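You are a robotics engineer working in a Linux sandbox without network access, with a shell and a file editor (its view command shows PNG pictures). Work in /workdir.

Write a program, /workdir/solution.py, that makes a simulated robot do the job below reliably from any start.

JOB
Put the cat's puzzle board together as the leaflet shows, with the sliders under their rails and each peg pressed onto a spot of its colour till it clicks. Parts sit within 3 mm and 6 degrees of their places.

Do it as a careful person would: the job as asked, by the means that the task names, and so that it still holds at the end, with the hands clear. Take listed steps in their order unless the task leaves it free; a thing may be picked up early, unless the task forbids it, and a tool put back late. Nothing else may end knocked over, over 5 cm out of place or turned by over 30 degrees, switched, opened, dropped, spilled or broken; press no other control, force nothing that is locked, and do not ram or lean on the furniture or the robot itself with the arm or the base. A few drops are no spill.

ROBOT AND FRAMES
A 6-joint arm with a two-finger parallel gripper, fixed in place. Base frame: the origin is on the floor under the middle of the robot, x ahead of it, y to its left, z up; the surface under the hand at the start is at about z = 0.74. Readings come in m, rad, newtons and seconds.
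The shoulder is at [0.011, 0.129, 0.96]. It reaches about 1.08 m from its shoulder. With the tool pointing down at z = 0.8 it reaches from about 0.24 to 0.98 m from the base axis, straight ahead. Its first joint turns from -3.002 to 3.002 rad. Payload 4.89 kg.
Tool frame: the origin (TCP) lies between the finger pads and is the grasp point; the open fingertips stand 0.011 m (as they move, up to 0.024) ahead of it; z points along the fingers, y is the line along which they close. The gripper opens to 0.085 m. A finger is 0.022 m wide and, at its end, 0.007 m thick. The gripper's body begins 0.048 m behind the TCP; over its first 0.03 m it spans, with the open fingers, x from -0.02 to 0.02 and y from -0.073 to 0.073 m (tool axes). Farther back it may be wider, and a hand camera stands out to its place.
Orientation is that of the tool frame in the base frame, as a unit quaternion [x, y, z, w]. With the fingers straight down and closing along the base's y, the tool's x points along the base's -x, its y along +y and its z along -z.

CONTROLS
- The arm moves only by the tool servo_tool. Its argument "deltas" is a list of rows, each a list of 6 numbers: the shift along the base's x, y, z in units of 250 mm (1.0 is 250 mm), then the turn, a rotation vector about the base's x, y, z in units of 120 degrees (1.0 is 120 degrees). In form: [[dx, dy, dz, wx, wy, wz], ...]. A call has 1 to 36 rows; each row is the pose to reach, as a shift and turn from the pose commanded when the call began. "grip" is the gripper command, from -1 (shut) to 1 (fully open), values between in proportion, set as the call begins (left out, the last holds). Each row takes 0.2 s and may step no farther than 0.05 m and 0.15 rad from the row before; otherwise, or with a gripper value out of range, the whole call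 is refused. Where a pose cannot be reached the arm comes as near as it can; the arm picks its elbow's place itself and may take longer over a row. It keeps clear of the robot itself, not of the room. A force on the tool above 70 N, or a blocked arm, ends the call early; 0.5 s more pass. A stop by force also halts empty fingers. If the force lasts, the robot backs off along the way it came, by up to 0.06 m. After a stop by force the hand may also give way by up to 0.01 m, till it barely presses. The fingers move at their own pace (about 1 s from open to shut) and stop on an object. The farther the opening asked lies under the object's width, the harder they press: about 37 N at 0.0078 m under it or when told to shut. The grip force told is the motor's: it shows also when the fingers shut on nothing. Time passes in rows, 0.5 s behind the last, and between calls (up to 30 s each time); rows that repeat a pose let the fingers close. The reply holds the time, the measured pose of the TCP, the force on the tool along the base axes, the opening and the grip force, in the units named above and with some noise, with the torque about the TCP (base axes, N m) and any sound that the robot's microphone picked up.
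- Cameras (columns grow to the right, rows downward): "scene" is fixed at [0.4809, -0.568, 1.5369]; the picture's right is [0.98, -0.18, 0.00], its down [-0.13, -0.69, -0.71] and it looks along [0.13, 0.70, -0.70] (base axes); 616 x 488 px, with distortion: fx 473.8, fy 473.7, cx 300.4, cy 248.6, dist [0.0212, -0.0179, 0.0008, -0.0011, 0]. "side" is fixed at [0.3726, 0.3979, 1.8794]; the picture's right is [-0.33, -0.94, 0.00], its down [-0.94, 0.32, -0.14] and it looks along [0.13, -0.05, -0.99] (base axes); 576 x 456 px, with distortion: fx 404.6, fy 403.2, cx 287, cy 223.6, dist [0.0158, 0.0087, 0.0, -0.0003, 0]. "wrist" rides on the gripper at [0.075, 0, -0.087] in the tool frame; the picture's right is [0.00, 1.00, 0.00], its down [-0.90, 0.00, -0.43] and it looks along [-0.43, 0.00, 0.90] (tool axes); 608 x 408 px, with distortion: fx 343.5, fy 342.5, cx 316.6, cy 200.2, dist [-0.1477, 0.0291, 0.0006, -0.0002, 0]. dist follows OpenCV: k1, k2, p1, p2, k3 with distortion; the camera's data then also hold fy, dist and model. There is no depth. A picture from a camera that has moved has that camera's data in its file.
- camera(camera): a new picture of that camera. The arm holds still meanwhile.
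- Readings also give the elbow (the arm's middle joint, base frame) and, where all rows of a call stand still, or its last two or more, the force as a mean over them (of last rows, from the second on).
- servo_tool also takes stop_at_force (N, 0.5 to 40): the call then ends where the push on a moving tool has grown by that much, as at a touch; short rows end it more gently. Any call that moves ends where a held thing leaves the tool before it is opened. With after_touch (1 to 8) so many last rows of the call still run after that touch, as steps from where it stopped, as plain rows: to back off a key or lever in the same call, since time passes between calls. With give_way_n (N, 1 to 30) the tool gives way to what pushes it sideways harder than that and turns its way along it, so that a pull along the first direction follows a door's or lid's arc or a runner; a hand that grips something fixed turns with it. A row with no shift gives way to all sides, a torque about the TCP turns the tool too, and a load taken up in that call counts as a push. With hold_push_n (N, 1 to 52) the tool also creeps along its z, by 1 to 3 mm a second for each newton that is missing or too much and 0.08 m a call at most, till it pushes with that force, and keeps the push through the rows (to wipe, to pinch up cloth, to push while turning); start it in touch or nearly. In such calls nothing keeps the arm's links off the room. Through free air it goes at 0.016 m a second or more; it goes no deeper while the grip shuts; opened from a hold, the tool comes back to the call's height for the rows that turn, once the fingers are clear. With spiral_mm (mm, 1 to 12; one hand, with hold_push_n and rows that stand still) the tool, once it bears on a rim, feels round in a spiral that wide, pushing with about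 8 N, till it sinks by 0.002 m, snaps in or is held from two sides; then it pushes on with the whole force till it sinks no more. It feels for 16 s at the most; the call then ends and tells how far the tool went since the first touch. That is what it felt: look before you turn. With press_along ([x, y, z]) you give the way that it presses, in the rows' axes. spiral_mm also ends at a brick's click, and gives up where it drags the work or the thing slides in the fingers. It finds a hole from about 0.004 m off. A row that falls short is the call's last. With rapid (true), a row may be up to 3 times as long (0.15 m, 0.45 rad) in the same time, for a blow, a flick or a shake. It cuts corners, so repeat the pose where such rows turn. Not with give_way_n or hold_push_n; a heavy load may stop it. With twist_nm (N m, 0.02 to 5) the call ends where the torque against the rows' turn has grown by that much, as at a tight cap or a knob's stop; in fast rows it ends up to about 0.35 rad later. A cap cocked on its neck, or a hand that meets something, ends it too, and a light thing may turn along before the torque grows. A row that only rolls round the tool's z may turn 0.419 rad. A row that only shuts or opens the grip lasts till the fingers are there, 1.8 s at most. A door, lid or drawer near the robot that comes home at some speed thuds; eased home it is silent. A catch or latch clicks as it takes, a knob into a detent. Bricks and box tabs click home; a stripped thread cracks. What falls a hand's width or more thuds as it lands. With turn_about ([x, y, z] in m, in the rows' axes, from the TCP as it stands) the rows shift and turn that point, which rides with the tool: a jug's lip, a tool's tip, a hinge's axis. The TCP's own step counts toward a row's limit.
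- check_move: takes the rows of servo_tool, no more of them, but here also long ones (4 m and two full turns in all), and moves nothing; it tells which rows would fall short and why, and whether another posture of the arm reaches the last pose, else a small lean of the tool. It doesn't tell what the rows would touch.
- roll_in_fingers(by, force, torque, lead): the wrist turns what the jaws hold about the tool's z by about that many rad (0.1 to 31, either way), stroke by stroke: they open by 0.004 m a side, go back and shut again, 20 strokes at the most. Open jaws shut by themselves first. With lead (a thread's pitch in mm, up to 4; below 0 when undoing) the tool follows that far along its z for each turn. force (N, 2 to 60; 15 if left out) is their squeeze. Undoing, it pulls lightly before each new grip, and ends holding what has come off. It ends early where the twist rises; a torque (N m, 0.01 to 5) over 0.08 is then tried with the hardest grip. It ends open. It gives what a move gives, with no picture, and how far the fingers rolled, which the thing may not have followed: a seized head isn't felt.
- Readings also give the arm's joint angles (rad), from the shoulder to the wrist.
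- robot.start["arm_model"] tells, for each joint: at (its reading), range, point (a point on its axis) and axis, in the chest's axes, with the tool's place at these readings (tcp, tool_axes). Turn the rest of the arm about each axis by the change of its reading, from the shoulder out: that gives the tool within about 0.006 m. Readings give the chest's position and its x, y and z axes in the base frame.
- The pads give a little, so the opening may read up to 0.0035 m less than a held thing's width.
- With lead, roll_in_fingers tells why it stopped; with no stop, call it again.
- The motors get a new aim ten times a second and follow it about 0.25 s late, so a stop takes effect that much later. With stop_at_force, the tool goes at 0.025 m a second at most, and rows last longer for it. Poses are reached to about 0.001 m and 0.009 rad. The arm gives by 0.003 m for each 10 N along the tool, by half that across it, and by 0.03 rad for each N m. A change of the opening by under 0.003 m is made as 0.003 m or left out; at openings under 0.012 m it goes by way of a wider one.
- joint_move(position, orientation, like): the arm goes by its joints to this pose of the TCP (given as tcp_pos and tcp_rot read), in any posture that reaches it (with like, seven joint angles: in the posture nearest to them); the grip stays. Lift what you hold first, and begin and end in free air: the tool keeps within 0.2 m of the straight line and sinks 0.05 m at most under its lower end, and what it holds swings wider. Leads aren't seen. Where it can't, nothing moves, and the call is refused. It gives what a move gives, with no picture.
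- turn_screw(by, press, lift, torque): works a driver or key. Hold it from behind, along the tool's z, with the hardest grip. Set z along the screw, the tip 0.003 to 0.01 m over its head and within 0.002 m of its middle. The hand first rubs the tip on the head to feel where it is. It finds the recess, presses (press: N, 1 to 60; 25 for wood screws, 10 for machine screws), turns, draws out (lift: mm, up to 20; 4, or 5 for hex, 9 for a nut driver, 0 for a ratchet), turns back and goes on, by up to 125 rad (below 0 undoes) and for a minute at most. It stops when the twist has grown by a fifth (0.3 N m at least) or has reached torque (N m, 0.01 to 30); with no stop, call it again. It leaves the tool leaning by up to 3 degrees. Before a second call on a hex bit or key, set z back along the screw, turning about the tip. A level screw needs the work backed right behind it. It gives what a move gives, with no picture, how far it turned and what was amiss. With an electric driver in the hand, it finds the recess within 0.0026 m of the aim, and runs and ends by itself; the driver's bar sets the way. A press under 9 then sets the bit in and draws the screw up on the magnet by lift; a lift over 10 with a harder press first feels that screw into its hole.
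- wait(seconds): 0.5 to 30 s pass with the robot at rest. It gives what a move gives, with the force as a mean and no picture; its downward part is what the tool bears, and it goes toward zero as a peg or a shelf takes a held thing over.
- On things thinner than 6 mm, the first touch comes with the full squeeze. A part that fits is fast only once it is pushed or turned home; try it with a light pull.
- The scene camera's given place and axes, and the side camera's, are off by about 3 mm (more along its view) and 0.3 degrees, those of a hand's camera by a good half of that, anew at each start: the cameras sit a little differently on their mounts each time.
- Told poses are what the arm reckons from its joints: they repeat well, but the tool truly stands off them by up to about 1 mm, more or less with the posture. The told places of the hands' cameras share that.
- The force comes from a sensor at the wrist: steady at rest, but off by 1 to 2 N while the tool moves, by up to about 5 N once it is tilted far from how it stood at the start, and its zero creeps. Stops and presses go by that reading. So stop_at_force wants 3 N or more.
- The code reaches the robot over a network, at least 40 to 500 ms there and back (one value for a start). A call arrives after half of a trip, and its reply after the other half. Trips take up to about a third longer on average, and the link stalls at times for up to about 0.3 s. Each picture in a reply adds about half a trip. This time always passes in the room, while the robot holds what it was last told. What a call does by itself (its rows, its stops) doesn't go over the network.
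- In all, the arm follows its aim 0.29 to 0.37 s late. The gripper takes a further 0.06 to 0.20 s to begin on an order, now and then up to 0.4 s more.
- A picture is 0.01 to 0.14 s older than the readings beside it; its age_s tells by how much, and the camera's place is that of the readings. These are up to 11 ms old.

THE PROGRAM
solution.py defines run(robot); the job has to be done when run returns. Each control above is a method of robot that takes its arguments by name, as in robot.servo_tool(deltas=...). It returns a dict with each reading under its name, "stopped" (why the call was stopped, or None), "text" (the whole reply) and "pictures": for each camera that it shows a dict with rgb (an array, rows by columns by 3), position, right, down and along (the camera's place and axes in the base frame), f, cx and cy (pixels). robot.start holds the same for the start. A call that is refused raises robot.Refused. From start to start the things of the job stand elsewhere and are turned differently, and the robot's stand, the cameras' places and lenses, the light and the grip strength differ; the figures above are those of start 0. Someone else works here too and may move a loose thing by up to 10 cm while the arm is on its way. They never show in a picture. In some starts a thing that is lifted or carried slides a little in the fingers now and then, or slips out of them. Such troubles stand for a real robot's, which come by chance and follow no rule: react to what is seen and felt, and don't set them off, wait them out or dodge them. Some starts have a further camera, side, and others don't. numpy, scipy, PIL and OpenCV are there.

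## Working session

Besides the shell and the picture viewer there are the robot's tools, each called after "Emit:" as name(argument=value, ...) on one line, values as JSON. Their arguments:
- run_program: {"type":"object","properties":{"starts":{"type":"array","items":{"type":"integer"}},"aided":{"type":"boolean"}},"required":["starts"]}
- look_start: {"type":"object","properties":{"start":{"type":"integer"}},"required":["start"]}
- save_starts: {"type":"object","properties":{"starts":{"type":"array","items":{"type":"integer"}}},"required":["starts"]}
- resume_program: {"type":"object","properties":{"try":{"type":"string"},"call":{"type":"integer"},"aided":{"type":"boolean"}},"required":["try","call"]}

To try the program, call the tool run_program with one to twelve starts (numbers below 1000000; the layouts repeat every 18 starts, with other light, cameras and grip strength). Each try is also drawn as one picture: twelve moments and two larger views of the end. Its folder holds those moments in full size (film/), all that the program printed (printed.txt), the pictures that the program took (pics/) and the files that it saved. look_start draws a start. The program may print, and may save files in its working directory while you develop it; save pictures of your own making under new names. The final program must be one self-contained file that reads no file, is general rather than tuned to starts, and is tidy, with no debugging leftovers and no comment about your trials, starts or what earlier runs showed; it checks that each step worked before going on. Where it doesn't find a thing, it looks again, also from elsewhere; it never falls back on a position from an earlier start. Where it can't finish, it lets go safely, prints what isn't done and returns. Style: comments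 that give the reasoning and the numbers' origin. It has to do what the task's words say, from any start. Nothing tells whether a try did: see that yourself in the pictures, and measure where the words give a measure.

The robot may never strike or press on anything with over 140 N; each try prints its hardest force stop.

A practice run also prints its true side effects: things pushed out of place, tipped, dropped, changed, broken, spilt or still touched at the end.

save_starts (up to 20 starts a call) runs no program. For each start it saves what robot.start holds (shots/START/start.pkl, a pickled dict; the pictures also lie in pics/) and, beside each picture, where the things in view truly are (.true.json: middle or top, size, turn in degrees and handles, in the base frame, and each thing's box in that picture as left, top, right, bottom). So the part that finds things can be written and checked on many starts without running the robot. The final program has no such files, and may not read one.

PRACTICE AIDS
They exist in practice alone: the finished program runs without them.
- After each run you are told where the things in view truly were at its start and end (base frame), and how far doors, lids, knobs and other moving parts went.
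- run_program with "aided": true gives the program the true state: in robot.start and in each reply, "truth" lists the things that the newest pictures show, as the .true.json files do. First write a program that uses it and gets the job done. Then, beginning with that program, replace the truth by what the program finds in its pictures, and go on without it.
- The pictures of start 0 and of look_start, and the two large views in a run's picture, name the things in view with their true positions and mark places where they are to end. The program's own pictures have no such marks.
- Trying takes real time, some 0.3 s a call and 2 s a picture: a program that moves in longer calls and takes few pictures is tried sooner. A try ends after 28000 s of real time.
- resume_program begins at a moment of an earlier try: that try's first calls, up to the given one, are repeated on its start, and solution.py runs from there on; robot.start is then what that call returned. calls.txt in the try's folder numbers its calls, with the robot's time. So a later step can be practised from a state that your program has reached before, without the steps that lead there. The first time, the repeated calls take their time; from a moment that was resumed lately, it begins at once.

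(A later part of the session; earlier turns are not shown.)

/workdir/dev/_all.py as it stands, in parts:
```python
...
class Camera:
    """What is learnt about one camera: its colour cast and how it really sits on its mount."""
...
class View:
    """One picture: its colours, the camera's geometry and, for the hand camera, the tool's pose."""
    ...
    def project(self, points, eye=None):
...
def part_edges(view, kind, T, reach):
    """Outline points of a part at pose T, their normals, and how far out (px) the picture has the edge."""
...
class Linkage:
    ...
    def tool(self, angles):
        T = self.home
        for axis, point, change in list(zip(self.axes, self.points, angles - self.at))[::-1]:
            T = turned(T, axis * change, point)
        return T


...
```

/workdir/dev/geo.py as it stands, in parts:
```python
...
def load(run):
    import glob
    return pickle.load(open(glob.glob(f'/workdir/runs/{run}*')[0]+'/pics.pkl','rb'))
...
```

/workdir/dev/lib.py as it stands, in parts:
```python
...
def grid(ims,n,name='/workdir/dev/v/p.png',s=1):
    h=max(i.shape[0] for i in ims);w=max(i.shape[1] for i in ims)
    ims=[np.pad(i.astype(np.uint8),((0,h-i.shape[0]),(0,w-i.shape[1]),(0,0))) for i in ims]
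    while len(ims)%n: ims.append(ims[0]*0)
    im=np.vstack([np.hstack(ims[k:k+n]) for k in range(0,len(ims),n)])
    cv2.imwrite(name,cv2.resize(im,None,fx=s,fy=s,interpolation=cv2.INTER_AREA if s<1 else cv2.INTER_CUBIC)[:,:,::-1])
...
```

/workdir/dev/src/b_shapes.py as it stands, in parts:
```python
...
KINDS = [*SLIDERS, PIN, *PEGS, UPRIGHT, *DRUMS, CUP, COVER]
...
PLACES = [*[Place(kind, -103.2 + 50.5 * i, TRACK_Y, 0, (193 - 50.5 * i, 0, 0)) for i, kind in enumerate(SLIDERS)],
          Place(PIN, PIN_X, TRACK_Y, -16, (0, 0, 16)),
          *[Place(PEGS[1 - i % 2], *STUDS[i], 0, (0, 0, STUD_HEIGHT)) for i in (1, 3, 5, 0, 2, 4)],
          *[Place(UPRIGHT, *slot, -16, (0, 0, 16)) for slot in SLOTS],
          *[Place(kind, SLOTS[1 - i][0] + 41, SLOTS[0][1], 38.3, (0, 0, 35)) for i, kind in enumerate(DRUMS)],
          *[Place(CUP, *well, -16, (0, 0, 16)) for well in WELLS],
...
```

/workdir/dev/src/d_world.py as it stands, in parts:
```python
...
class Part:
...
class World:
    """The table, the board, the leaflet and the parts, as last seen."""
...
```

View /workdir/runs/007_start17/film.png

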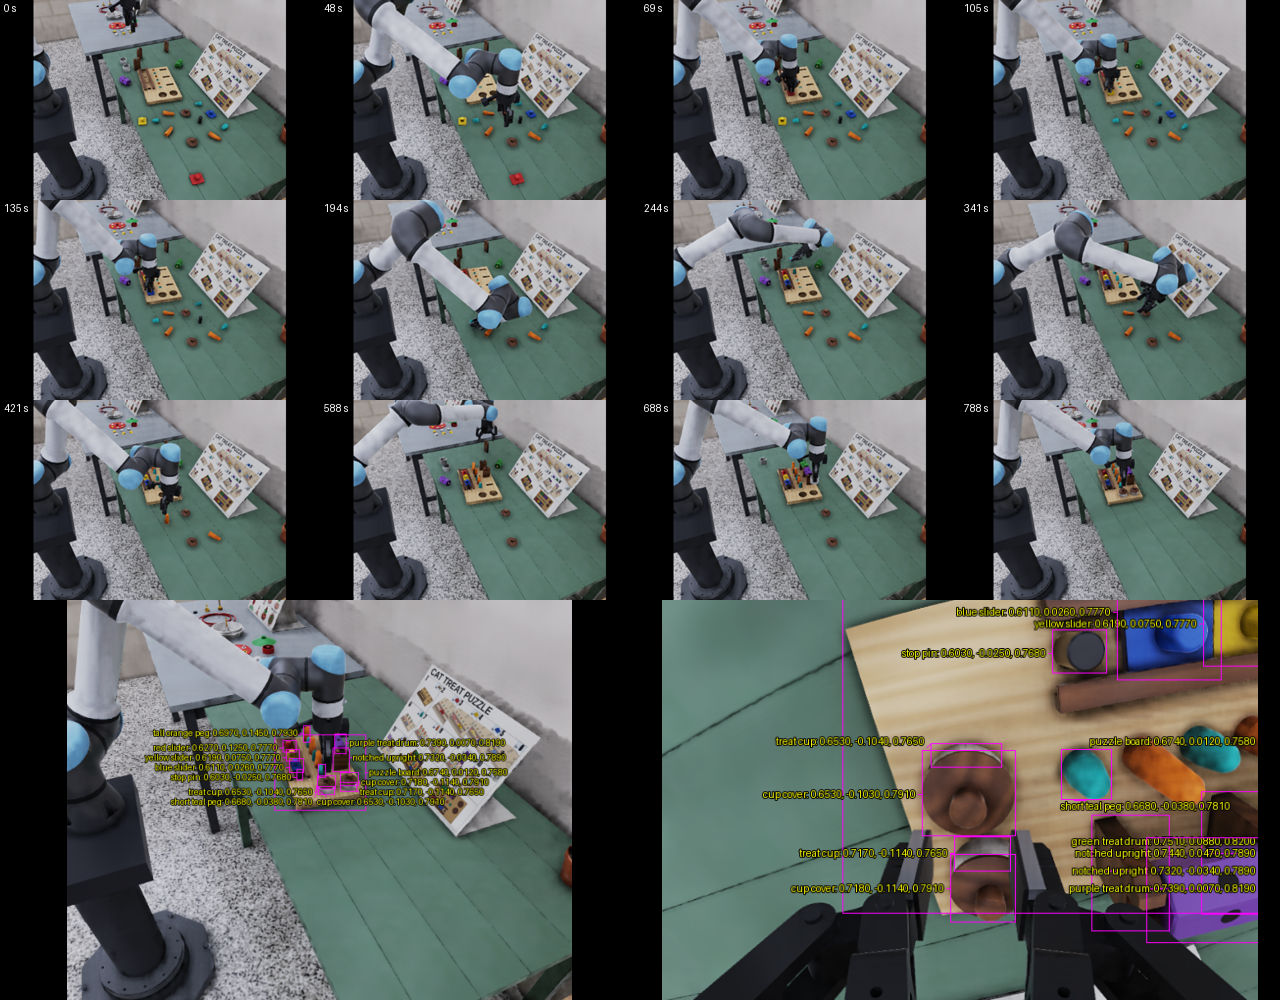

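```bash
cd /workdir; wc -l dev/src/*; sed -e 's/the force on the tool changed by as much.*//' -e 's/mean force.*\]//' runs/007_start17/printed.txt > /tmp/p.txt; awk '/^== red/,/^== yellow/' /tmp/p.txt | cut -c1-170; awk '/^== stop/,/^== orange/' /tmp/p.txt | head -78 | cut -c1-330
```

```text
   79 dev/src/a_geometry.py
  248 dev/src/b_shapes.py
  261 dev/src/c_vision.py
  213 dev/src/d_world.py
  149 dev/src/e_arm.py
  139 dev/src/f_plan.py
  194 dev/src/g_job.py
 1283 total
== red slider t=37.8 call 19 cost 0.3 w 19 tilt 0>0 last True at [ 572. -602.  740.]
  20 t=47.9 rows 20 {'grip': 1.0} p=[ 608.5 -396.3  882.7] F=[0.5, -0.3, 0.7] o=85.3/0.1 
  21 t=51.2 rows 13 {'grip': 1.0} p=[ 572.1 -602.   847.6] F=[0.3, 0.4, 0.3] o=85.3/0.1 
  22 picture
  # board  d=[0. 0. 0.] r=[0. 0. 0.] 0.0 0.0
  # pick red slider d=[ 0.2  0.4 -0. ] r=[0.  0.  0.4]
  23 t=53.2 rows 1 {'grip': -0.32} p=[ 572.2 -601.8  847.7] F=[0.8, 0.6, 0.3] o=28.9/0.2 
  24 t=54.3 rows 2  p=[ 572.2 -602.1  796. ] F=[0.3, 0.3, 0.2] o=28.9/0.0 
  25 t=55.8 rows 4 {'stop_at_force': 7} p=[ 572.8 -601.1  777.4] F=[0.4, -0.4, 0.6] o=28.9/0.1 
  26 t=57.3 rows 1 {'grip': -1.0} p=[ 572.3 -602.2  777.3] F=[0.1, -0.2, 0.9] o=18.0/39.0 
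  27 t=58.2 rows 1  p=[ 572.3 -601.7  791.7] F=[0.8, -0.3, -0.7] o=18.0/38.3 
  28 t=62.1 rows 15  p=[594.  -65.  832.3] F=[0.8, -0.7, 0.1] o=18.0/38.6 
  29 picture
  # in hand red slider d=[-1.1  0.6  0.2] r=[-0.1  0.2  0.2] 1.0 99.0
  # board  d=[ 0.1 -0.1  0. ] r=[0. 0. 0.] 0.99 123.0
  30 t=63.4 rows 2  p=[593.4 -67.1 805.6] F=[0.2, -0.1, 0.9] o=18.0/39.0 
  31 picture
  # in hand red slider d=[-0.  -0.1  0.2] r=[-0.   0.3  0.3] 0.99 102.0
  # board  d=[0.3 0.5 0. ] r=[ 0.  0. -0.] 1.0 98.0
  32 t=64.5 rows 1  p=[594.  -66.  804.9] F=[-0.2, -0.1, -0.3] o=18.0/39.1 
  33 t=65.4 rows 1  p=[592.8 -65.5 803.8] F=[-0.2, -0.4, 0.9] o=18.0/38.7 
  34 t=66.3 rows 1  p=[592.9 -65.6 804.9] F=[-0.4, -0.6, 0.2] o=18.0/38.8 
  35 t=67.2 rows 1  p=[593.9 -66.  803.7] F=[-0.4, -0.9, -0.2] o=18.0/38.9 
  36 t=68.3 rows 1 {'stop_at_force': 4} p=[592.9 -65.6 801.3] F=[0.2, -0.8, 0.4] o=18.0/38.6 stopped in row 1: 
  # touch True d=[-0.3  0.3 -0.5] r=[-0. -0.  0.]
  37 t=69.2 rows 1  p=[593.8 -67.1 802.4] F=[0.9, -0.2, -0.4] o=18.0/38.4 
  38 t=70.1 rows 1  p=[592.8 -65.3 802.1] F=[0.6, -0.2, -0.2] o=18.0/39.2 
  39 t=71.0 rows 1  p=[592.8 -65.3 802.1] F=[0.7, 0.1, -0.1] o=18.0/39.3 
  40 t=71.9 rows 1  p=[593.5 -66.7 801.8] F=[0.8, 0.3, -0.2] o=18.0/39.2 
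  41 t=76.6 rows 20 {'stop_at_force': 6} p=[610.2  31.4 801.4] F=[0.0, -0.1, 0.0] o=18.0/38.9 
  42 t=81.1 rows 19 {'stop_at_force': 6} p=[626.2 124.3 801.5] F=[0.1, -1.3, -0.5] o=18.0/38.8 
  # slid False d=[ 0.3  0.  -0.5] r=[-0.  0.  0.]
  43 t=82.4 rows 1 {'grip': -0.29} p=[626.3 124.4 801.4] F=[0.2, -0.5, -0.5] o=30.3/0.0 
  44 t=83.7 rows 3  p=[625.9 124.4 846.6] F=[1.0, -0.2, -0.9] o=30.3/0.0 
  45 picture
  # board  d=[-0.5  0.1  0. ] r=[0. 0. 0.] 0.99 154.0
  # placed red slider d=[ 0.  -1.1 -0.1] r=[-0.5  1.4  0.6] 0.53 125.0

== yellow slider t=83.7 call 45 cost 0.2 w 19 tilt 0>0 last True at [ 481. -231.  740.]
== stop pin t=148.2 call 94 cost 0.3 w 18 tilt 0>0 last True at [ 743. -350.  740.]
  95 t=152.8 rows 12 {'grip': 1.0} p=[ 743.3 -350.7  863.9] F=[0.5, 0.2, 0.0] o=85.3/0.1 
  96 picture
  # board  d=[0. 0. 0.] r=[0. 0. 0.] 0.0 0.0
  # pick stop pin d=[0.4 0.1 0. ] r=[ 0.   0.  18.6]
  97 t=154.8 rows 1 {'grip': -0.34} p=[ 743.4 -350.4  864. ] F=[0.4, -0.3, 0.0] o=27.9/0.1 
  98 t=156.2 rows 3  p=[ 743.1 -350.   812.9] F=[0.0, -0.4, 0.1] o=27.9/0.1 
  99 t=157.7 rows 4 {'stop_at_force': 7} p=[ 743.2 -350.2  793.7] F=[1.0, -0.8, 0.7] o=27.9/0.1 
  100 t=159.2 rows 1 {'grip': -1.0} p=[ 743.2 -350.2  793.9] F=[0.9, -0.4, 1.1] o=18.0/38.9 
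  101 t=160.1 rows 1  p=[ 742.9 -350.1  811. ] F=[0.3, 0.5, -1.0] o=18.0/38.4 
  102 t=163.0 rows 11  p=[601.  -23.4 847.7] F=[0.3, -0.8, -0.7] o=18.0/38.1 
  103 picture
  # in hand stop pin d=[-0.7  0.1  0.4] r=[ 0.1 -0.  -0. ] 0.36 90.0
  # board  d=[ 0.1 -0.3  0. ] r=[ 0.   0.  -0.1] 0.99 164.0
  104 t=164.3 rows 2  p=[600.8 -24.9 822.9] F=[0.3, -0.5, 0.6] o=18.0/38.1 
  105 picture
  # in hand stop pin d=[-0.3  0.5  0.1] r=[ 0.  -0.  -0.1] 0.22 91.0
  # board  d=[0.  0.4 0. ] r=[0. 0. 0.] 1.0 124.0
  106 t=165.4 rows 1  p=[601.5 -23.3 820.5] F=[0.3, -0.8, 0.0] o=18.0/38.8 
  107 t=166.3 rows 1  p=[600.8 -23.  820.6] F=[0.2, -0.3, 0.0] o=18.0/38.6 
  108 t=167.2 rows 1  p=[600.8 -23.  820.5] F=[0.2, -0.2, 0.3] o=18.0/38.4 
  109 t=168.1 rows 1  p=[601.4 -24.4 820.4] F=[0.1, -0.1, 0.4] o=18.0/38.5 
  110 t=170.1 rows 6 {'stop_at_force': 6} p=[600.9 -23.8 800.6] F=[0.9, -0.7, 0.6] o=18.0/38.6 stopped in row 6: 
  # touch True d=[-0.1 -0.4 -1.3] r=[0. 0. 0.]
  111 t=171.2 rows 1 {'grip': -0.29} p=[600.9 -23.8 800.6] F=[0.0, -0.3, 0.3] o=30.3/0.0 
  112 t=172.5 rows 3  p=[601.1 -23.1 845.6] F=[0.7, 0.0, -0.4] o=30.3/0.1 
  113 picture
  # board  d=[-0.2 -0.2  0. ] r=[ 0.  0. -0.] 0.99 169.0
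  # placed stop pin d=[ 0.6  0.5 -2.5] r=[ 0.2 -1.2  0.1] 0.44 64.0

== teal peg t=172.5 call 113 cost 3.4 w 22 tilt 50>50 last False at [ 557. -266.  753.]
  114 t=178.1 rows 16 {'grip': 1.0} p=[ 483.  -230.   811.1] F=[-3.3, -1.1, 1.0] o=85.3/0.0 
  115 picture
  # board  d=[-1.   0.2  0. ] r=[ 0.   0.  -0.1] 0.81 150.0
  # pick teal peg d=[-0.7  0.2  0. ] r=[-0. -0.  0.]
  116 t=180.4 rows 1 {'grip': -0.25} p=[ 482.8 -230.   810.3] F=[-3.7, -0.9, 0.4] o=32.0/0.0 
  117 t=181.6 rows 2  p=[ 531.5 -253.3  786.8] F=[-3.9, -1.3, 1.1] o=32.0/0.1 
  118 t=183.3 rows 5 {'stop_at_force': 7} p=[ 531.4 -253.2  764.7] F=[-3.4, -0.6, 1.4] o=32.0/0.2 
  119 t=184.6 rows 1 {'grip': -1.0} p=[ 531.3 -253.1  764.6] F=[-3.8, -0.2, 1.3] o=22.1/38.6 
  120 t=185.5 rows 1  p=[ 530.7 -252.9  780.9] F=[-4.1, -0.7, 0.6] o=22.1/38.8 
  121 t=190.2 rows 20  p=[ 530.3 -278.9  789.4] F=[0.7, 0.0, 0.1] o=22.1/38.7 
  122 t=191.7 rows 4  p=[ 529.8 -282.2  785.7] F=[1.3, -0.1, -0.2] o=22.1/38.8 
  123 picture
  # in hand teal peg d=[-0.3  0.3 -0.4] r=[-0.   0.2 -1.2] 0.57 79.0
  # board  d=[ 1.5 -0.4  0. ] r=[0.  0.  0.2] 1.0 33.0
  124 t=192.8 rows 1  p=[ 528.8 -281.8  771.7] F=[1.1, -0.2, 0.4] o=22.1/38.7 
  125 t=194.1 rows 2 {'stop_at_force': 5} p=[ 529.3 -280.9  766.3] F=[1.9, -0.1, 0.7] o=22.1/38.7 stopped in row 2: 
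  # down True d=[ 0.2  0.5 -0.1] r=[0. 0. 0.]
  126 t=195.4 rows 1 {'grip': -0.2} p=[ 529.3 -280.9  766.3] F=[2.1, 0.1, 0.5] o=34.3/0.1 
  127 t=196.5 rows 2  p=[ 529.5 -280.6  786. ] F=[1.3, -0.7, -0.4] o=34.7/0.0 

== teal peg t=196.5 call 127 cost 0.3 w 22 tilt 0>0 last True at [ 518. -270.  741.]
  128 t=198.0 rows 1  p=[ 529.1 -280.7  802.5] F=[1.5, -0.1, -0.3] o=34.3/0.0 
  129 t=200.7 rows 10 {'grip': 1.0} p=[ 517.7 -271.1  843.5] F=[0.6, 0.4, -0.1] o=85.3/0.1 
  130 picture
  # board  d=[1.2 0.1 0. ] r=[0.  0.  0.2] 1.0 30.0
  # pick teal peg d=[-0.2  1.5 -0. ] r=[0.  0.  4.2]
  131 t=202.6 rows 1 {'grip': -0.25} p=[ 517.8 -271.1  843.4] F=[0.8, -0.1, 0.0] o=32.3/0.0 
  132 t=203.7 rows 2  p=[ 518.5 -267.8  799.8] F=[0.1, 0.1, 1.1] o=32.3/0.1 
  133 t=205.6 rows 6 {'stop_at_force': 7} p=[ 518.3 -269.   772.9] F=[0.0, 0.1, 0.2] o=32.3/0.1 
  134 t=206.9 rows 1 {'grip': -1.0} p=[ 518.3 -269.   773. ] F=[0.3, 0.5, 0.4] o=22.1/38.8 
  135 t=207.8 rows 1  p=[ 517.9 -269.2  787.4] F=[0.0, 0.1, -0.1] o=22.1/39.2 
  136 t=211.0 rows 12  p=[689.2 109.8 835. ] F=[0.1, -0.5, 0.0] o=22.1/38.8 
  137 picture
  # in hand teal peg d=[-1.3  0.2 -0.1] r=[ 0.2  0.4 -0.6] 0.89 94.0
  # board  d=[1. 0. 0.] r=[0.  0.  0.2] 1.0 153.0
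  138 t=212.2 rows 2  p=[688.3 109.9 810.5] F=[-0.1, -0.4, 0.4] o=22.1/38.9 
  139 picture
  # in hand teal peg d=[0.1 0.  0.1] r=[0.1 0.6 0.7] 0.75 95.0
  # board  d=[-0.1 -0.   0. ] r=[ 0.  0. -0.] 1.0 120.0
  140 t=213.3 rows 1  p=[688.8 109.8 807.6] F=[-0.3, -0.1, 0.7] o=22.1/38.8 
  141 t=214.2 rows 1  p=[688.9 109.8 807.8] F=[-0.7, -0.4, 0.7] o=22.1/38.9 
  142 t=215.1 rows 1  p=[687.4 108.8 807.6] F=[0.3, 0.0, 0.1] o=22.1/39.2 
  143 t=216.0 rows 1  p=[689.5 110.3 807.9] F=[0.0, -0.1, 0.6] o=22.1/38.6 
  144 t=217.2 rows 5 {'stop_at_force': 6} p=[688.5 110.4 806.3] F=[0.2, -0.6, 0.9] o=22.1/38.4 stopped in row 3: 
  # touch True d=[ 0.1  0.7 10. ] r=[ 0. -0.  0.]
  145 t=223.6 rows 10 {'hold_push_n': 45, 'spiral_mm': 3} p=[690.7 108.  788.2] F=[-2.2, 1.7, 4.6] o=21.8/38.9  | heard: snap | stopped in row 10: it sank and bears again, or is held from two sides; the commanded pose is now the measured one
  # pushed  d=[ 2.3 -1.7 -8.1] r=[ 0. -0.  0.]
```

```bash
cd /workdir && grep -E "^== |# (touch|pushed|placed|in hand|down|slid)|hold_push|TROUBLE|heard" /tmp/p.txt | sed -e 's/; the commanded.*//' -e 's/cost.*tilt/tilt/' | tail -n +24 | cut -c1-220; grep -A4 hold_push /tmp/p.txt | head -12 | cut -c1-200
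```

```text
== teal peg t=172.5 call 113 tilt 50>50 last False at [ 557. -266.  753.]
  # in hand teal peg d=[-0.3  0.3 -0.4] r=[-0.   0.2 -1.2] 0.57 79.0
  # down True d=[ 0.2  0.5 -0.1] r=[0. 0. 0.]
== teal peg t=196.5 call 127 tilt 0>0 last True at [ 518. -270.  741.]
  # in hand teal peg d=[-1.3  0.2 -0.1] r=[ 0.2  0.4 -0.6] 0.89 94.0
  # in hand teal peg d=[0.1 0.  0.1] r=[0.1 0.6 0.7] 0.75 95.0
  # touch True d=[ 0.1  0.7 10. ] r=[ 0. -0.  0.]
  145 t=223.6 rows 10 {'hold_push_n': 45, 'spiral_mm': 3} p=[690.7 108.  788.2] F=[-2.2, 1.7, 4.6] o=21.8/38.9  | heard: snap | stopped in row 10: it sank and bears again, or is held from two sides
  # pushed  d=[ 2.3 -1.7 -8.1] r=[ 0. -0.  0.]
  # placed teal peg d=[ 0.9  1.7 -1.4] r=[-1.1 -0.2  1.3] 1.0 71.0
== teal peg t=227.2 call 149 tilt 50>50 last False at [ 820. -242.  753.]
  # in hand teal peg d=[-0.3  0.4 -0.7] r=[-0.  -1.1 -0.8] 0.69 80.0
  # down True d=[-0.3  0.1  0.6] r=[-0. -0.  0.]
== teal peg t=248.9 call 163 tilt 0>0 last True at [726. 258. 740.]
  # in hand teal peg d=[0.3 0.3 0.2] r=[0.  0.1 0.3] 0.91 94.0
  # in hand teal peg d=[-0.1 -0.   0.2] r=[-0.   0.3  0.2] 0.7 94.0
  # touch True d=[ 0.3 -1.4  7.9] r=[-0. -0. -0.]
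  182 t=275.9 rows 10 {'hold_push_n': 45, 'spiral_mm': 3} p=[679.2  35.1 788.2] F=[-3.3, 0.8, 4.7] o=21.8/38.7  | heard: snap | stopped in row 10: it sank and bears again, or is held from two sides
  # pushed  d=[ 0.8 -1.4 -8.7] r=[-0. -0. -0.]
  # placed teal peg d=[ 0.9  0.7 -1.7] r=[-1.  -0.3 -0.8] 1.0 71.0
== teal peg t=279.6 call 186 tilt 50>50 last False at [ 848. -425.  753.]
  # in hand teal peg d=[-0.9 -0.   0.1] r=[0.  1.4 0.3] 0.61 77.0
  # down True d=[ 0.2  0.4 -1.5] r=[-0.  0. -0.]
== teal peg t=302.3 call 200 tilt 0>0 last True at [ 526. -458.  740.]
  # in hand teal peg d=[-0.8  0.3 -0. ] r=[0.  0.1 0.9] 0.86 94.0
  # in hand teal peg d=[ 0.  -0.   0.2] r=[-0.   0.4 -0.5] 0.72 95.0
  # touch True d=[ 0.6 -1.   6.4] r=[0. 0. 0.]
  218 t=333.6 rows 10 {'hold_push_n': 45, 'spiral_mm': 3} p=[666.4 -39.2 788. ] F=[-3.3, 0.8, 2.5] o=21.8/38.9  | heard: snap | stopped in row 10: it sank and bears again, or is held from two sides
  # pushed  d=[ 1.8 -2.5 -8.8] r=[0.4 1.1 0.5]
  # placed teal peg d=[ 0.7  1.1 -2.2] r=[-1.2 -0.4  0.1] 1.0 70.0
== orange peg t=337.1 call 222 tilt 44>50 last False at [ 599. -225.  752.]
  # in hand orange peg d=[-0.1  0.6 -0. ] r=[-0.  -0.1  1.4] 0.18 157.0
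  # down True d=[-0.4  0.3  1.3] r=[-0. -0. -0.]
== orange peg t=359.5 call 236 tilt 4>0 last True at [ 594. -229.  740.]
  # in hand orange peg d=[-2.3 -0.9  0.9] r=[-0.6 -1.3 -2.3] 0.38 120.0
  # in hand orange peg d=[ 1.8 -1.8  0.2] r=[ 0.4 -0.1  0.4] 0.22 111.0
  # touch True d=[-0.4  0.7 10. ] r=[ 0.  0. -0.]
  256 t=391.3 rows 10 {'hold_push_n': 45, 'spiral_mm': 3} p=[695.4 142.9 804.1] F=[-2.6, 0.4, 4.4] o=20.7/39.0  | heard: snap | stopped in row 10: it sank and bears again, or is held from two sides
  # pushed  d=[ 0.7 -2.  -0.8] r=[ 0.  0. -0.]
  # placed orange peg d=[ 1.9  5.3 -0.6] r=[ 2.2 -2.4 -0.6] 0.87 84.0
== orange peg t=394.9 call 260 tilt 44>50 last False at [ 552. -365.  752.]
  # in hand orange peg d=[0.8 0.1 0.2] r=[-0.  -0.   0.8] 0.2 158.0
  # down True d=[ 0.1 -0.5  0.3] r=[ 0. -0.  0.]
== orange peg t=416.4 call 274 tilt 1>0 last True at [ 591. -285.  741.]
  # in hand orange peg d=[-0.5  0.7  0.9] r=[ 0.7 -0.2 -0.6] 0.28 124.0
  # in hand orange peg d=[-2.4 -2.5  0.2] r=[ 0.  -0.2  0.1] 0.25 113.0
  # touch True d=[ 0.3 -0.6  7.4] r=[-0. -0.  0.]
  292 t=450.2 rows 10 {'hold_push_n': 45, 'spiral_mm': 3} p=[684.7  69.8 804.9] F=[-1.7, 0.3, 2.9] o=20.7/38.5  | heard: snap | stopped in row 10: it sank and bears again, or is held from two sides
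  # pushed  d=[ 0.2 -1.8  0.7] r=[1.6 1.6 0.3]
  # placed orange peg d=[-4.4  1.   1.2] r=[ 1.4  5.8 -1.5] 0.98 81.0
== orange peg t=453.8 call 296 tilt 4>4 last False at [ 741. -434.  752.]
  # in hand orange peg d=[0.7 0.4 0.5] r=[0.  0.1 0.6] 0.23 133.0
  # down True d=[ 0.  -0.1  1.6] r=[-0.  0. -0.]
== orange peg t=477.2 call 311 tilt 44>50 last False at [ 577. -214.  752.]
  # in hand orange peg d=[-0.1  0.4  0.5] r=[-0.   0.2  0.9] 0.19 155.0
  # down True d=[0.1 0.3 1.6] r=[-0. -0.  0.]
== orange peg t=499.4 call 326 tilt 0>0 last True at [ 599. -232.  739.]
  # in hand orange peg d=[-0.5 -0.2  1.7] r=[-0.4 -2.7  3.9] 0.28 123.0
  # in hand orange peg d=[ 3.2 -0.8  1.1] r=[-0.1 -0.4  1.1] 0.2 126.0
  # touch True d=[ 0.5 -0.5  9.1] r=[0. 0. 0.]
  345 t=526.9 rows 10 {'hold_push_n': 45, 'spiral_mm': 3} p=[672.1  -3.2 803. ] F=[-2.5, 0.9, 4.8] o=20.7/39.0  | heard: snap | stopped in row 10: it sank and bears again, or is held from two sides
  # pushed  d=[-1.6 -1.1 -1.5] r=[0. 0. 0.]
  # placed orange peg d=[ 4.7  1.  -0. ] r=[ 3.  -4.5 -0.2] 0.93 82.0
== upright t=530.4 call 349 tilt 0>0 last True at [615. 228. 740.]
  # in hand upright d=[-0.4  0.3 -0.8] r=[ 0.  -0.4 -0.2] 0.57 201.0
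  # in hand upright d=[ 5.3 -0.4 -1.4] r=[ 0.3  3.1 -0.3] 0.35 211.0
  # touch True d=[ 0.2 -0.7 -0.4] r=[-0. -0.  0.]
  # placed upright d=[-1.2  1.5  0.2] r=[ 1.4  0.9 -0.1] 0.74 123.0
== upright t=557.1 call 370 tilt 0>0 last True at [677. 352. 740.]
  # in hand upright d=[-0.3  0.2 -0.6] r=[ 0.  -0.7 -0.1] 0.59 201.0
  # in hand upright d=[ 1.  -0.1 -0.6] r=[0.1 0.2 0.3] 0.3 205.0
  # touch True d=[ 0.4 -0.4 -0.2] r=[ 0.  0. -0.]
  # placed upright d=[-0.4  0.2  0.5] r=[0.4 0.  0.2] 0.67 125.0
== upright t=582.5 call 391 tilt 0>0 last True at [898. 374. 740.]
  # in hand upright d=[0.8 0.1 0. ] r=[0.1 0.  0.3] 0.52 204.0
  # in hand upright d=[ 4.  -0.8  0.7] r=[ 0.6  2.7 -0.1] 0.41 208.0
  # touch True d=[ 0.1 -0.3 20.8] r=[ 0. -0. -0.]
  412 t=620.2 rows 10 {'hold_push_n': 10, 'spiral_mm': 3} p=[731.8 -32.3 811.1] F=[2.8, 5.0, 0.3] o=13.9/38.7  | stopped in row 10: it sank and bears again, or is held from two sides
  # pushed  d=[1.1 2.8 3.6] r=[ 0. -0. -0.]
  # placed upright d=[-0.2  0.2  0.2] r=[ 1.1  0.3 -0.2] 0.78 117.0
== purple drum t=623.9 call 416 tilt 0>0 last True at [495. 111. 740.]
  # in hand purple drum d=[ 0.1  0.2 -0.4] r=[ 0.  -0.1 -0. ] 0.71 229.0
  # in hand purple drum d=[ 0. -0. -0.] r=[0. 0. 0.] 0.71 229.0
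  # touch True d=[ 0.3 -0.5 -1.4] r=[ 0. -0. -0.]
  # placed purple drum d=[-0.7 -0.1 -1.2] r=[-2.8  0.1  0.1] 0.72 179.0
== green drum t=648.5 call 436 tilt 0>0 last True at [890. 157. 740.]
  # in hand green drum d=[ 0.6  0.3 -0.7] r=[ 0.   0.1 -0.1] 0.73 231.0
  # in hand green drum d=[ 0.  0. -0.] r=[0.  0.1 0. ] 0.73 231.0
  # touch True d=[-0.2  0.2 -1.5] r=[-0.  0. -0.]
  # placed green drum d=[-0.9 -2.7 -1.4] r=[-8.2 -0.2  0.2] 0.69 178.0
== cup t=674.2 call 456 tilt 0>0 last True at [546. 248. 740.]
  # in hand cup d=[3.1 0.2 0.1] r=[-0.  -1.   0.1] 0.32 180.0
  # in hand cup d=[ 3.6  0.2 -0.4] r=[ 0.  -1.1 -0.4] 0.36 181.0
  # touch True d=[0.5 0.5 2.4] r=[ 0. -0. -0.]
  # placed cup d=[-0.9  0.9 -0.9] r=[ 2.3 -0.2 -0.6] 0.63 127.0
== cup t=698.9 call 476 tilt 0>0 last True at [551. 339. 740.]
  # in hand cup d=[ 0.9  0.5 -1. ] r=[ 0.1 -0.5  0.2] 0.21 180.0
  # in hand cup d=[ 2.6  0.5 -2.8] r=[ 0.1 -1.7  0.4] 0.27 183.0
  # touch True d=[ 0.2  0.5 14.3] r=[ 0.  0. -0.]
  495 t=729.8 rows 10 {'hold_push_n': 10, 'spiral_mm': 3} p=[ 653.4 -104.3  786.4] F=[1.3, -1.7, 0.2] o=44.9/18.0  | stopped in row 10: it sank and bears again, or is held from two sides
  # pushed  d=[ 1.2 -2.6 -1.6] r=[ 0.  0. -0.]
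  # placed cup d=[ 1.3  3.4 -1.5] r=[ 4.5 -0.4 -0.1] 0.6 126.0
== cover t=733.3 call 499 tilt 0>0 last True at [ 708. -269.  740.]
  # in hand cover d=[-0.   0.2 -0.4] r=[-0.   0.  -0.2] 0.87 84.0
  # in hand cover d=[ 0.3  0.  -0.2] r=[-0.  -0.5 -0.8] 0.4 90.0
  # touch True d=[0.7 0.2 4.9] r=[-0. -0. -0.]
  517 t=762.1 rows 10 {'hold_push_n': 10, 'spiral_mm': 3} p=[ 717.6 -114.5  815.4] F=[0.5, 0.1, 2.2] o=18.4/39.1  | stopped in row 10: it sank and bears again, or is held from two sides
  # pushed  d=[ 1.8 -2.7 -1.2] r=[-0. -0. -0.]
  # placed cover d=[ 0.5 -0.   3.1] r=[ 1.6 -5.4  0.1] 0.54 120.0
== cover t=765.9 call 521 tilt 0>0 last True at [ 644. -444.  740.]
  # in hand cover d=[-0.2  0.3 -0.3] r=[ 0.   0.  -1.5] 0.79 82.0
  # in hand cover d=[ 0.3 -0.1  0.1] r=[-0.  -1.2  0.4] 0.42 89.0
  # touch True d=[ 0.2 -0.8 -1.5] r=[ 0.  0. -0.]
  # placed cover d=[ 0.2 -0.8  0.5] r=[ 7.3 -0.6 -0.7] 0.65 118.0
  145 t=223.6 rows 10 {'hold_push_n': 45, 'spiral_mm': 3} p=[690.7 108.  788.2] F=[-2.2, 1.7, 4.6] o=21.8/38.9  | heard: snap | stopped in row 10: it sank and bears again, or is held from two sides; t
  # pushed  d=[ 2.3 -1.7 -8.1] r=[ 0. -0.  0.]
  146 t=224.7 rows 2 {'stop_at_force': 3} p=[690.7 108.  788.2] F=[0.6, 1.0, 1.6] o=21.8/38.7 stopped in row 2: 
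  147 t=226.0 rows 1 {'grip': -0.2} p=[690.7 108.  788.2] F=[0.2, 0.5, 0.6] o=34.3/0.0 
  148 t=227.2 rows 3  p=[690.8 107.9 833.1] F=[0.4, 0.1, -0.4] o=34.3/0.0 
--
  182 t=275.9 rows 10 {'hold_push_n': 45, 'spiral_mm': 3} p=[679.2  35.1 788.2] F=[-3.3, 0.8, 4.7] o=21.8/38.7  | heard: snap | stopped in row 10: it sank and bears again, or is held from two sides; t
  # pushed  d=[ 0.8 -1.4 -8.7] r=[-0. -0. -0.]
  183 t=277.0 rows 2 {'stop_at_force': 3} p=[679.2  35.1 788.2] F=[-0.3, 0.1, 1.4] o=21.8/38.4 stopped in row 2: 
  184 t=278.3 rows 1 {'grip': -0.2} p=[680.1  34.5 788. ] F=[-0.3, -0.1, 1.4] o=33.7/0.0 
  185 t=279.6 rows 3  p=[679.9  34.6 833.4] F=[0.0, 0.2, 0.3] o=33.7/0.1 
--
```

```bash
cd /workdir/dev && ls ../runs/007_start17/pics | head -12 | tr '\n' ' '; cat >> lib.py <<'E'
import json
from PIL import Image
class Run:
    def __init__(s,name):
        s.dir=f'/workdir/runs/{name}';s.log={e['n']:e for e in pickle.load(open(s.dir+'/log.pkl','rb'))};s.cam=Camera();s.off=0
        for n in sorted(s.log)[:3]: s.view(n)
    def pic(s,n):
        f=f"{s.dir}/pics/{n+s.off:03d}_{s.log[n]['cam']}";c=json.load(open(f+'.json'));c['rgb']=np.array(Image.open(f+'.png').convert('RGB'));return c
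    def view(s,n):
        e=s.log[n];s.cam.mount=e['mount'];c=s.pic(n);v=View(c,s.cam,e['opening']);v.raw=c['rgb'];return v
    def world(s,n):
        e=s.log[n];w=World();w.board,w.leaflet=e['board'],e['leaflet']
        for i,T,pl in e['parts']:
            p=Part(KINDS[i],T);p.place=None if pl is None else PLACES[pl];w.parts.append(p)
        if 'table' in e: w.table,w.tall=e['table'],e['tall']
        return w
def show_edges(v,kind,T,reach=5,s=2,box=None):
    im=cv2.resize(v.raw,None,fx=s,fy=s,interpolation=cv2.INTER_CUBIC)
    pts,nr,out=part_edges(v,kind,T,reach);px=v.project(pts)
    for p,n,o in zip(px,nr,out):
        cv2.circle(im,tuple(np.int32((p+.5)*s)),1,(255,0,255) if np.isfinite(o) else (255,0,0),-1)
        if np.isfinite(o) and abs(o)>1.3: cv2.circle(im,tuple(np.int32((p+n*o+.5)*s)),1,(255,255,255),-1)
    return im if box is None else im[box[1]*s:box[3]*s,box[0]*s:box[2]*s]
E
cat > t0.py <<'E'
from lib import *
R=Run('007_start17');ims=[];seen=set()
for n,e in R.log.items():
    if e['held'] and (e['held'][0],round(e['opening'],3)) not in seen and n>100:
        seen.add((e['held'][0],round(e['opening'],3)))
        if n+2 in R.log and R.log[n+2]['held']: n+=2;e=R.log[n]
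        v=R.view(n);k=KINDS[e['held'][0]]
        ims.append(show_edges(v,k,v.tool@e['held'][1],box=(190,130,440,408)));print(n,k.name)
grid(ims,4)
E
python t0.py
```

```text
000_scene.json 000_scene.png 000_side.json 000_side.png 000_wrist.json 000_wrist.png 004_wrist.json 004_wrist.png 006_wrist.json 006_wrist.png 009_wrist.json 009_wrist.png Traceback (most recent call last):
  File "/workdir/dev/t0.py", line 2, in <module>
    R=Run('007_start17');ims=[];seen=set()
  File "/workdir/dev/lib.py", line 25, in __init__
    for n in sorted(s.log)[:3]: s.view(n)
                                ~~~~~~^^^
  File "/workdir/dev/lib.py", line 29, in view
    e=s.log[n];s.cam.mount=e['mount'];c=s.pic(n);v=View(c,s.cam,e['opening']);v.raw=c['rgb'];return v
                                        ~~~~~^^^
  File "/workdir/dev/lib.py", line 27, in pic
    f=f"{s.dir}/pics/{n+s.off:03d}_{s.log[n]['cam']}";c=json.load(open(f+'.json'));c['rgb']=np.array(Image.open(f+'.png').convert('RGB'));return c
                                                                  ~~~~^^^^^^^^^^^
FileNotFoundError: [Errno 2] No such file or directory: '/workdir/runs/007_start17/pics/003_wrist.json'
```

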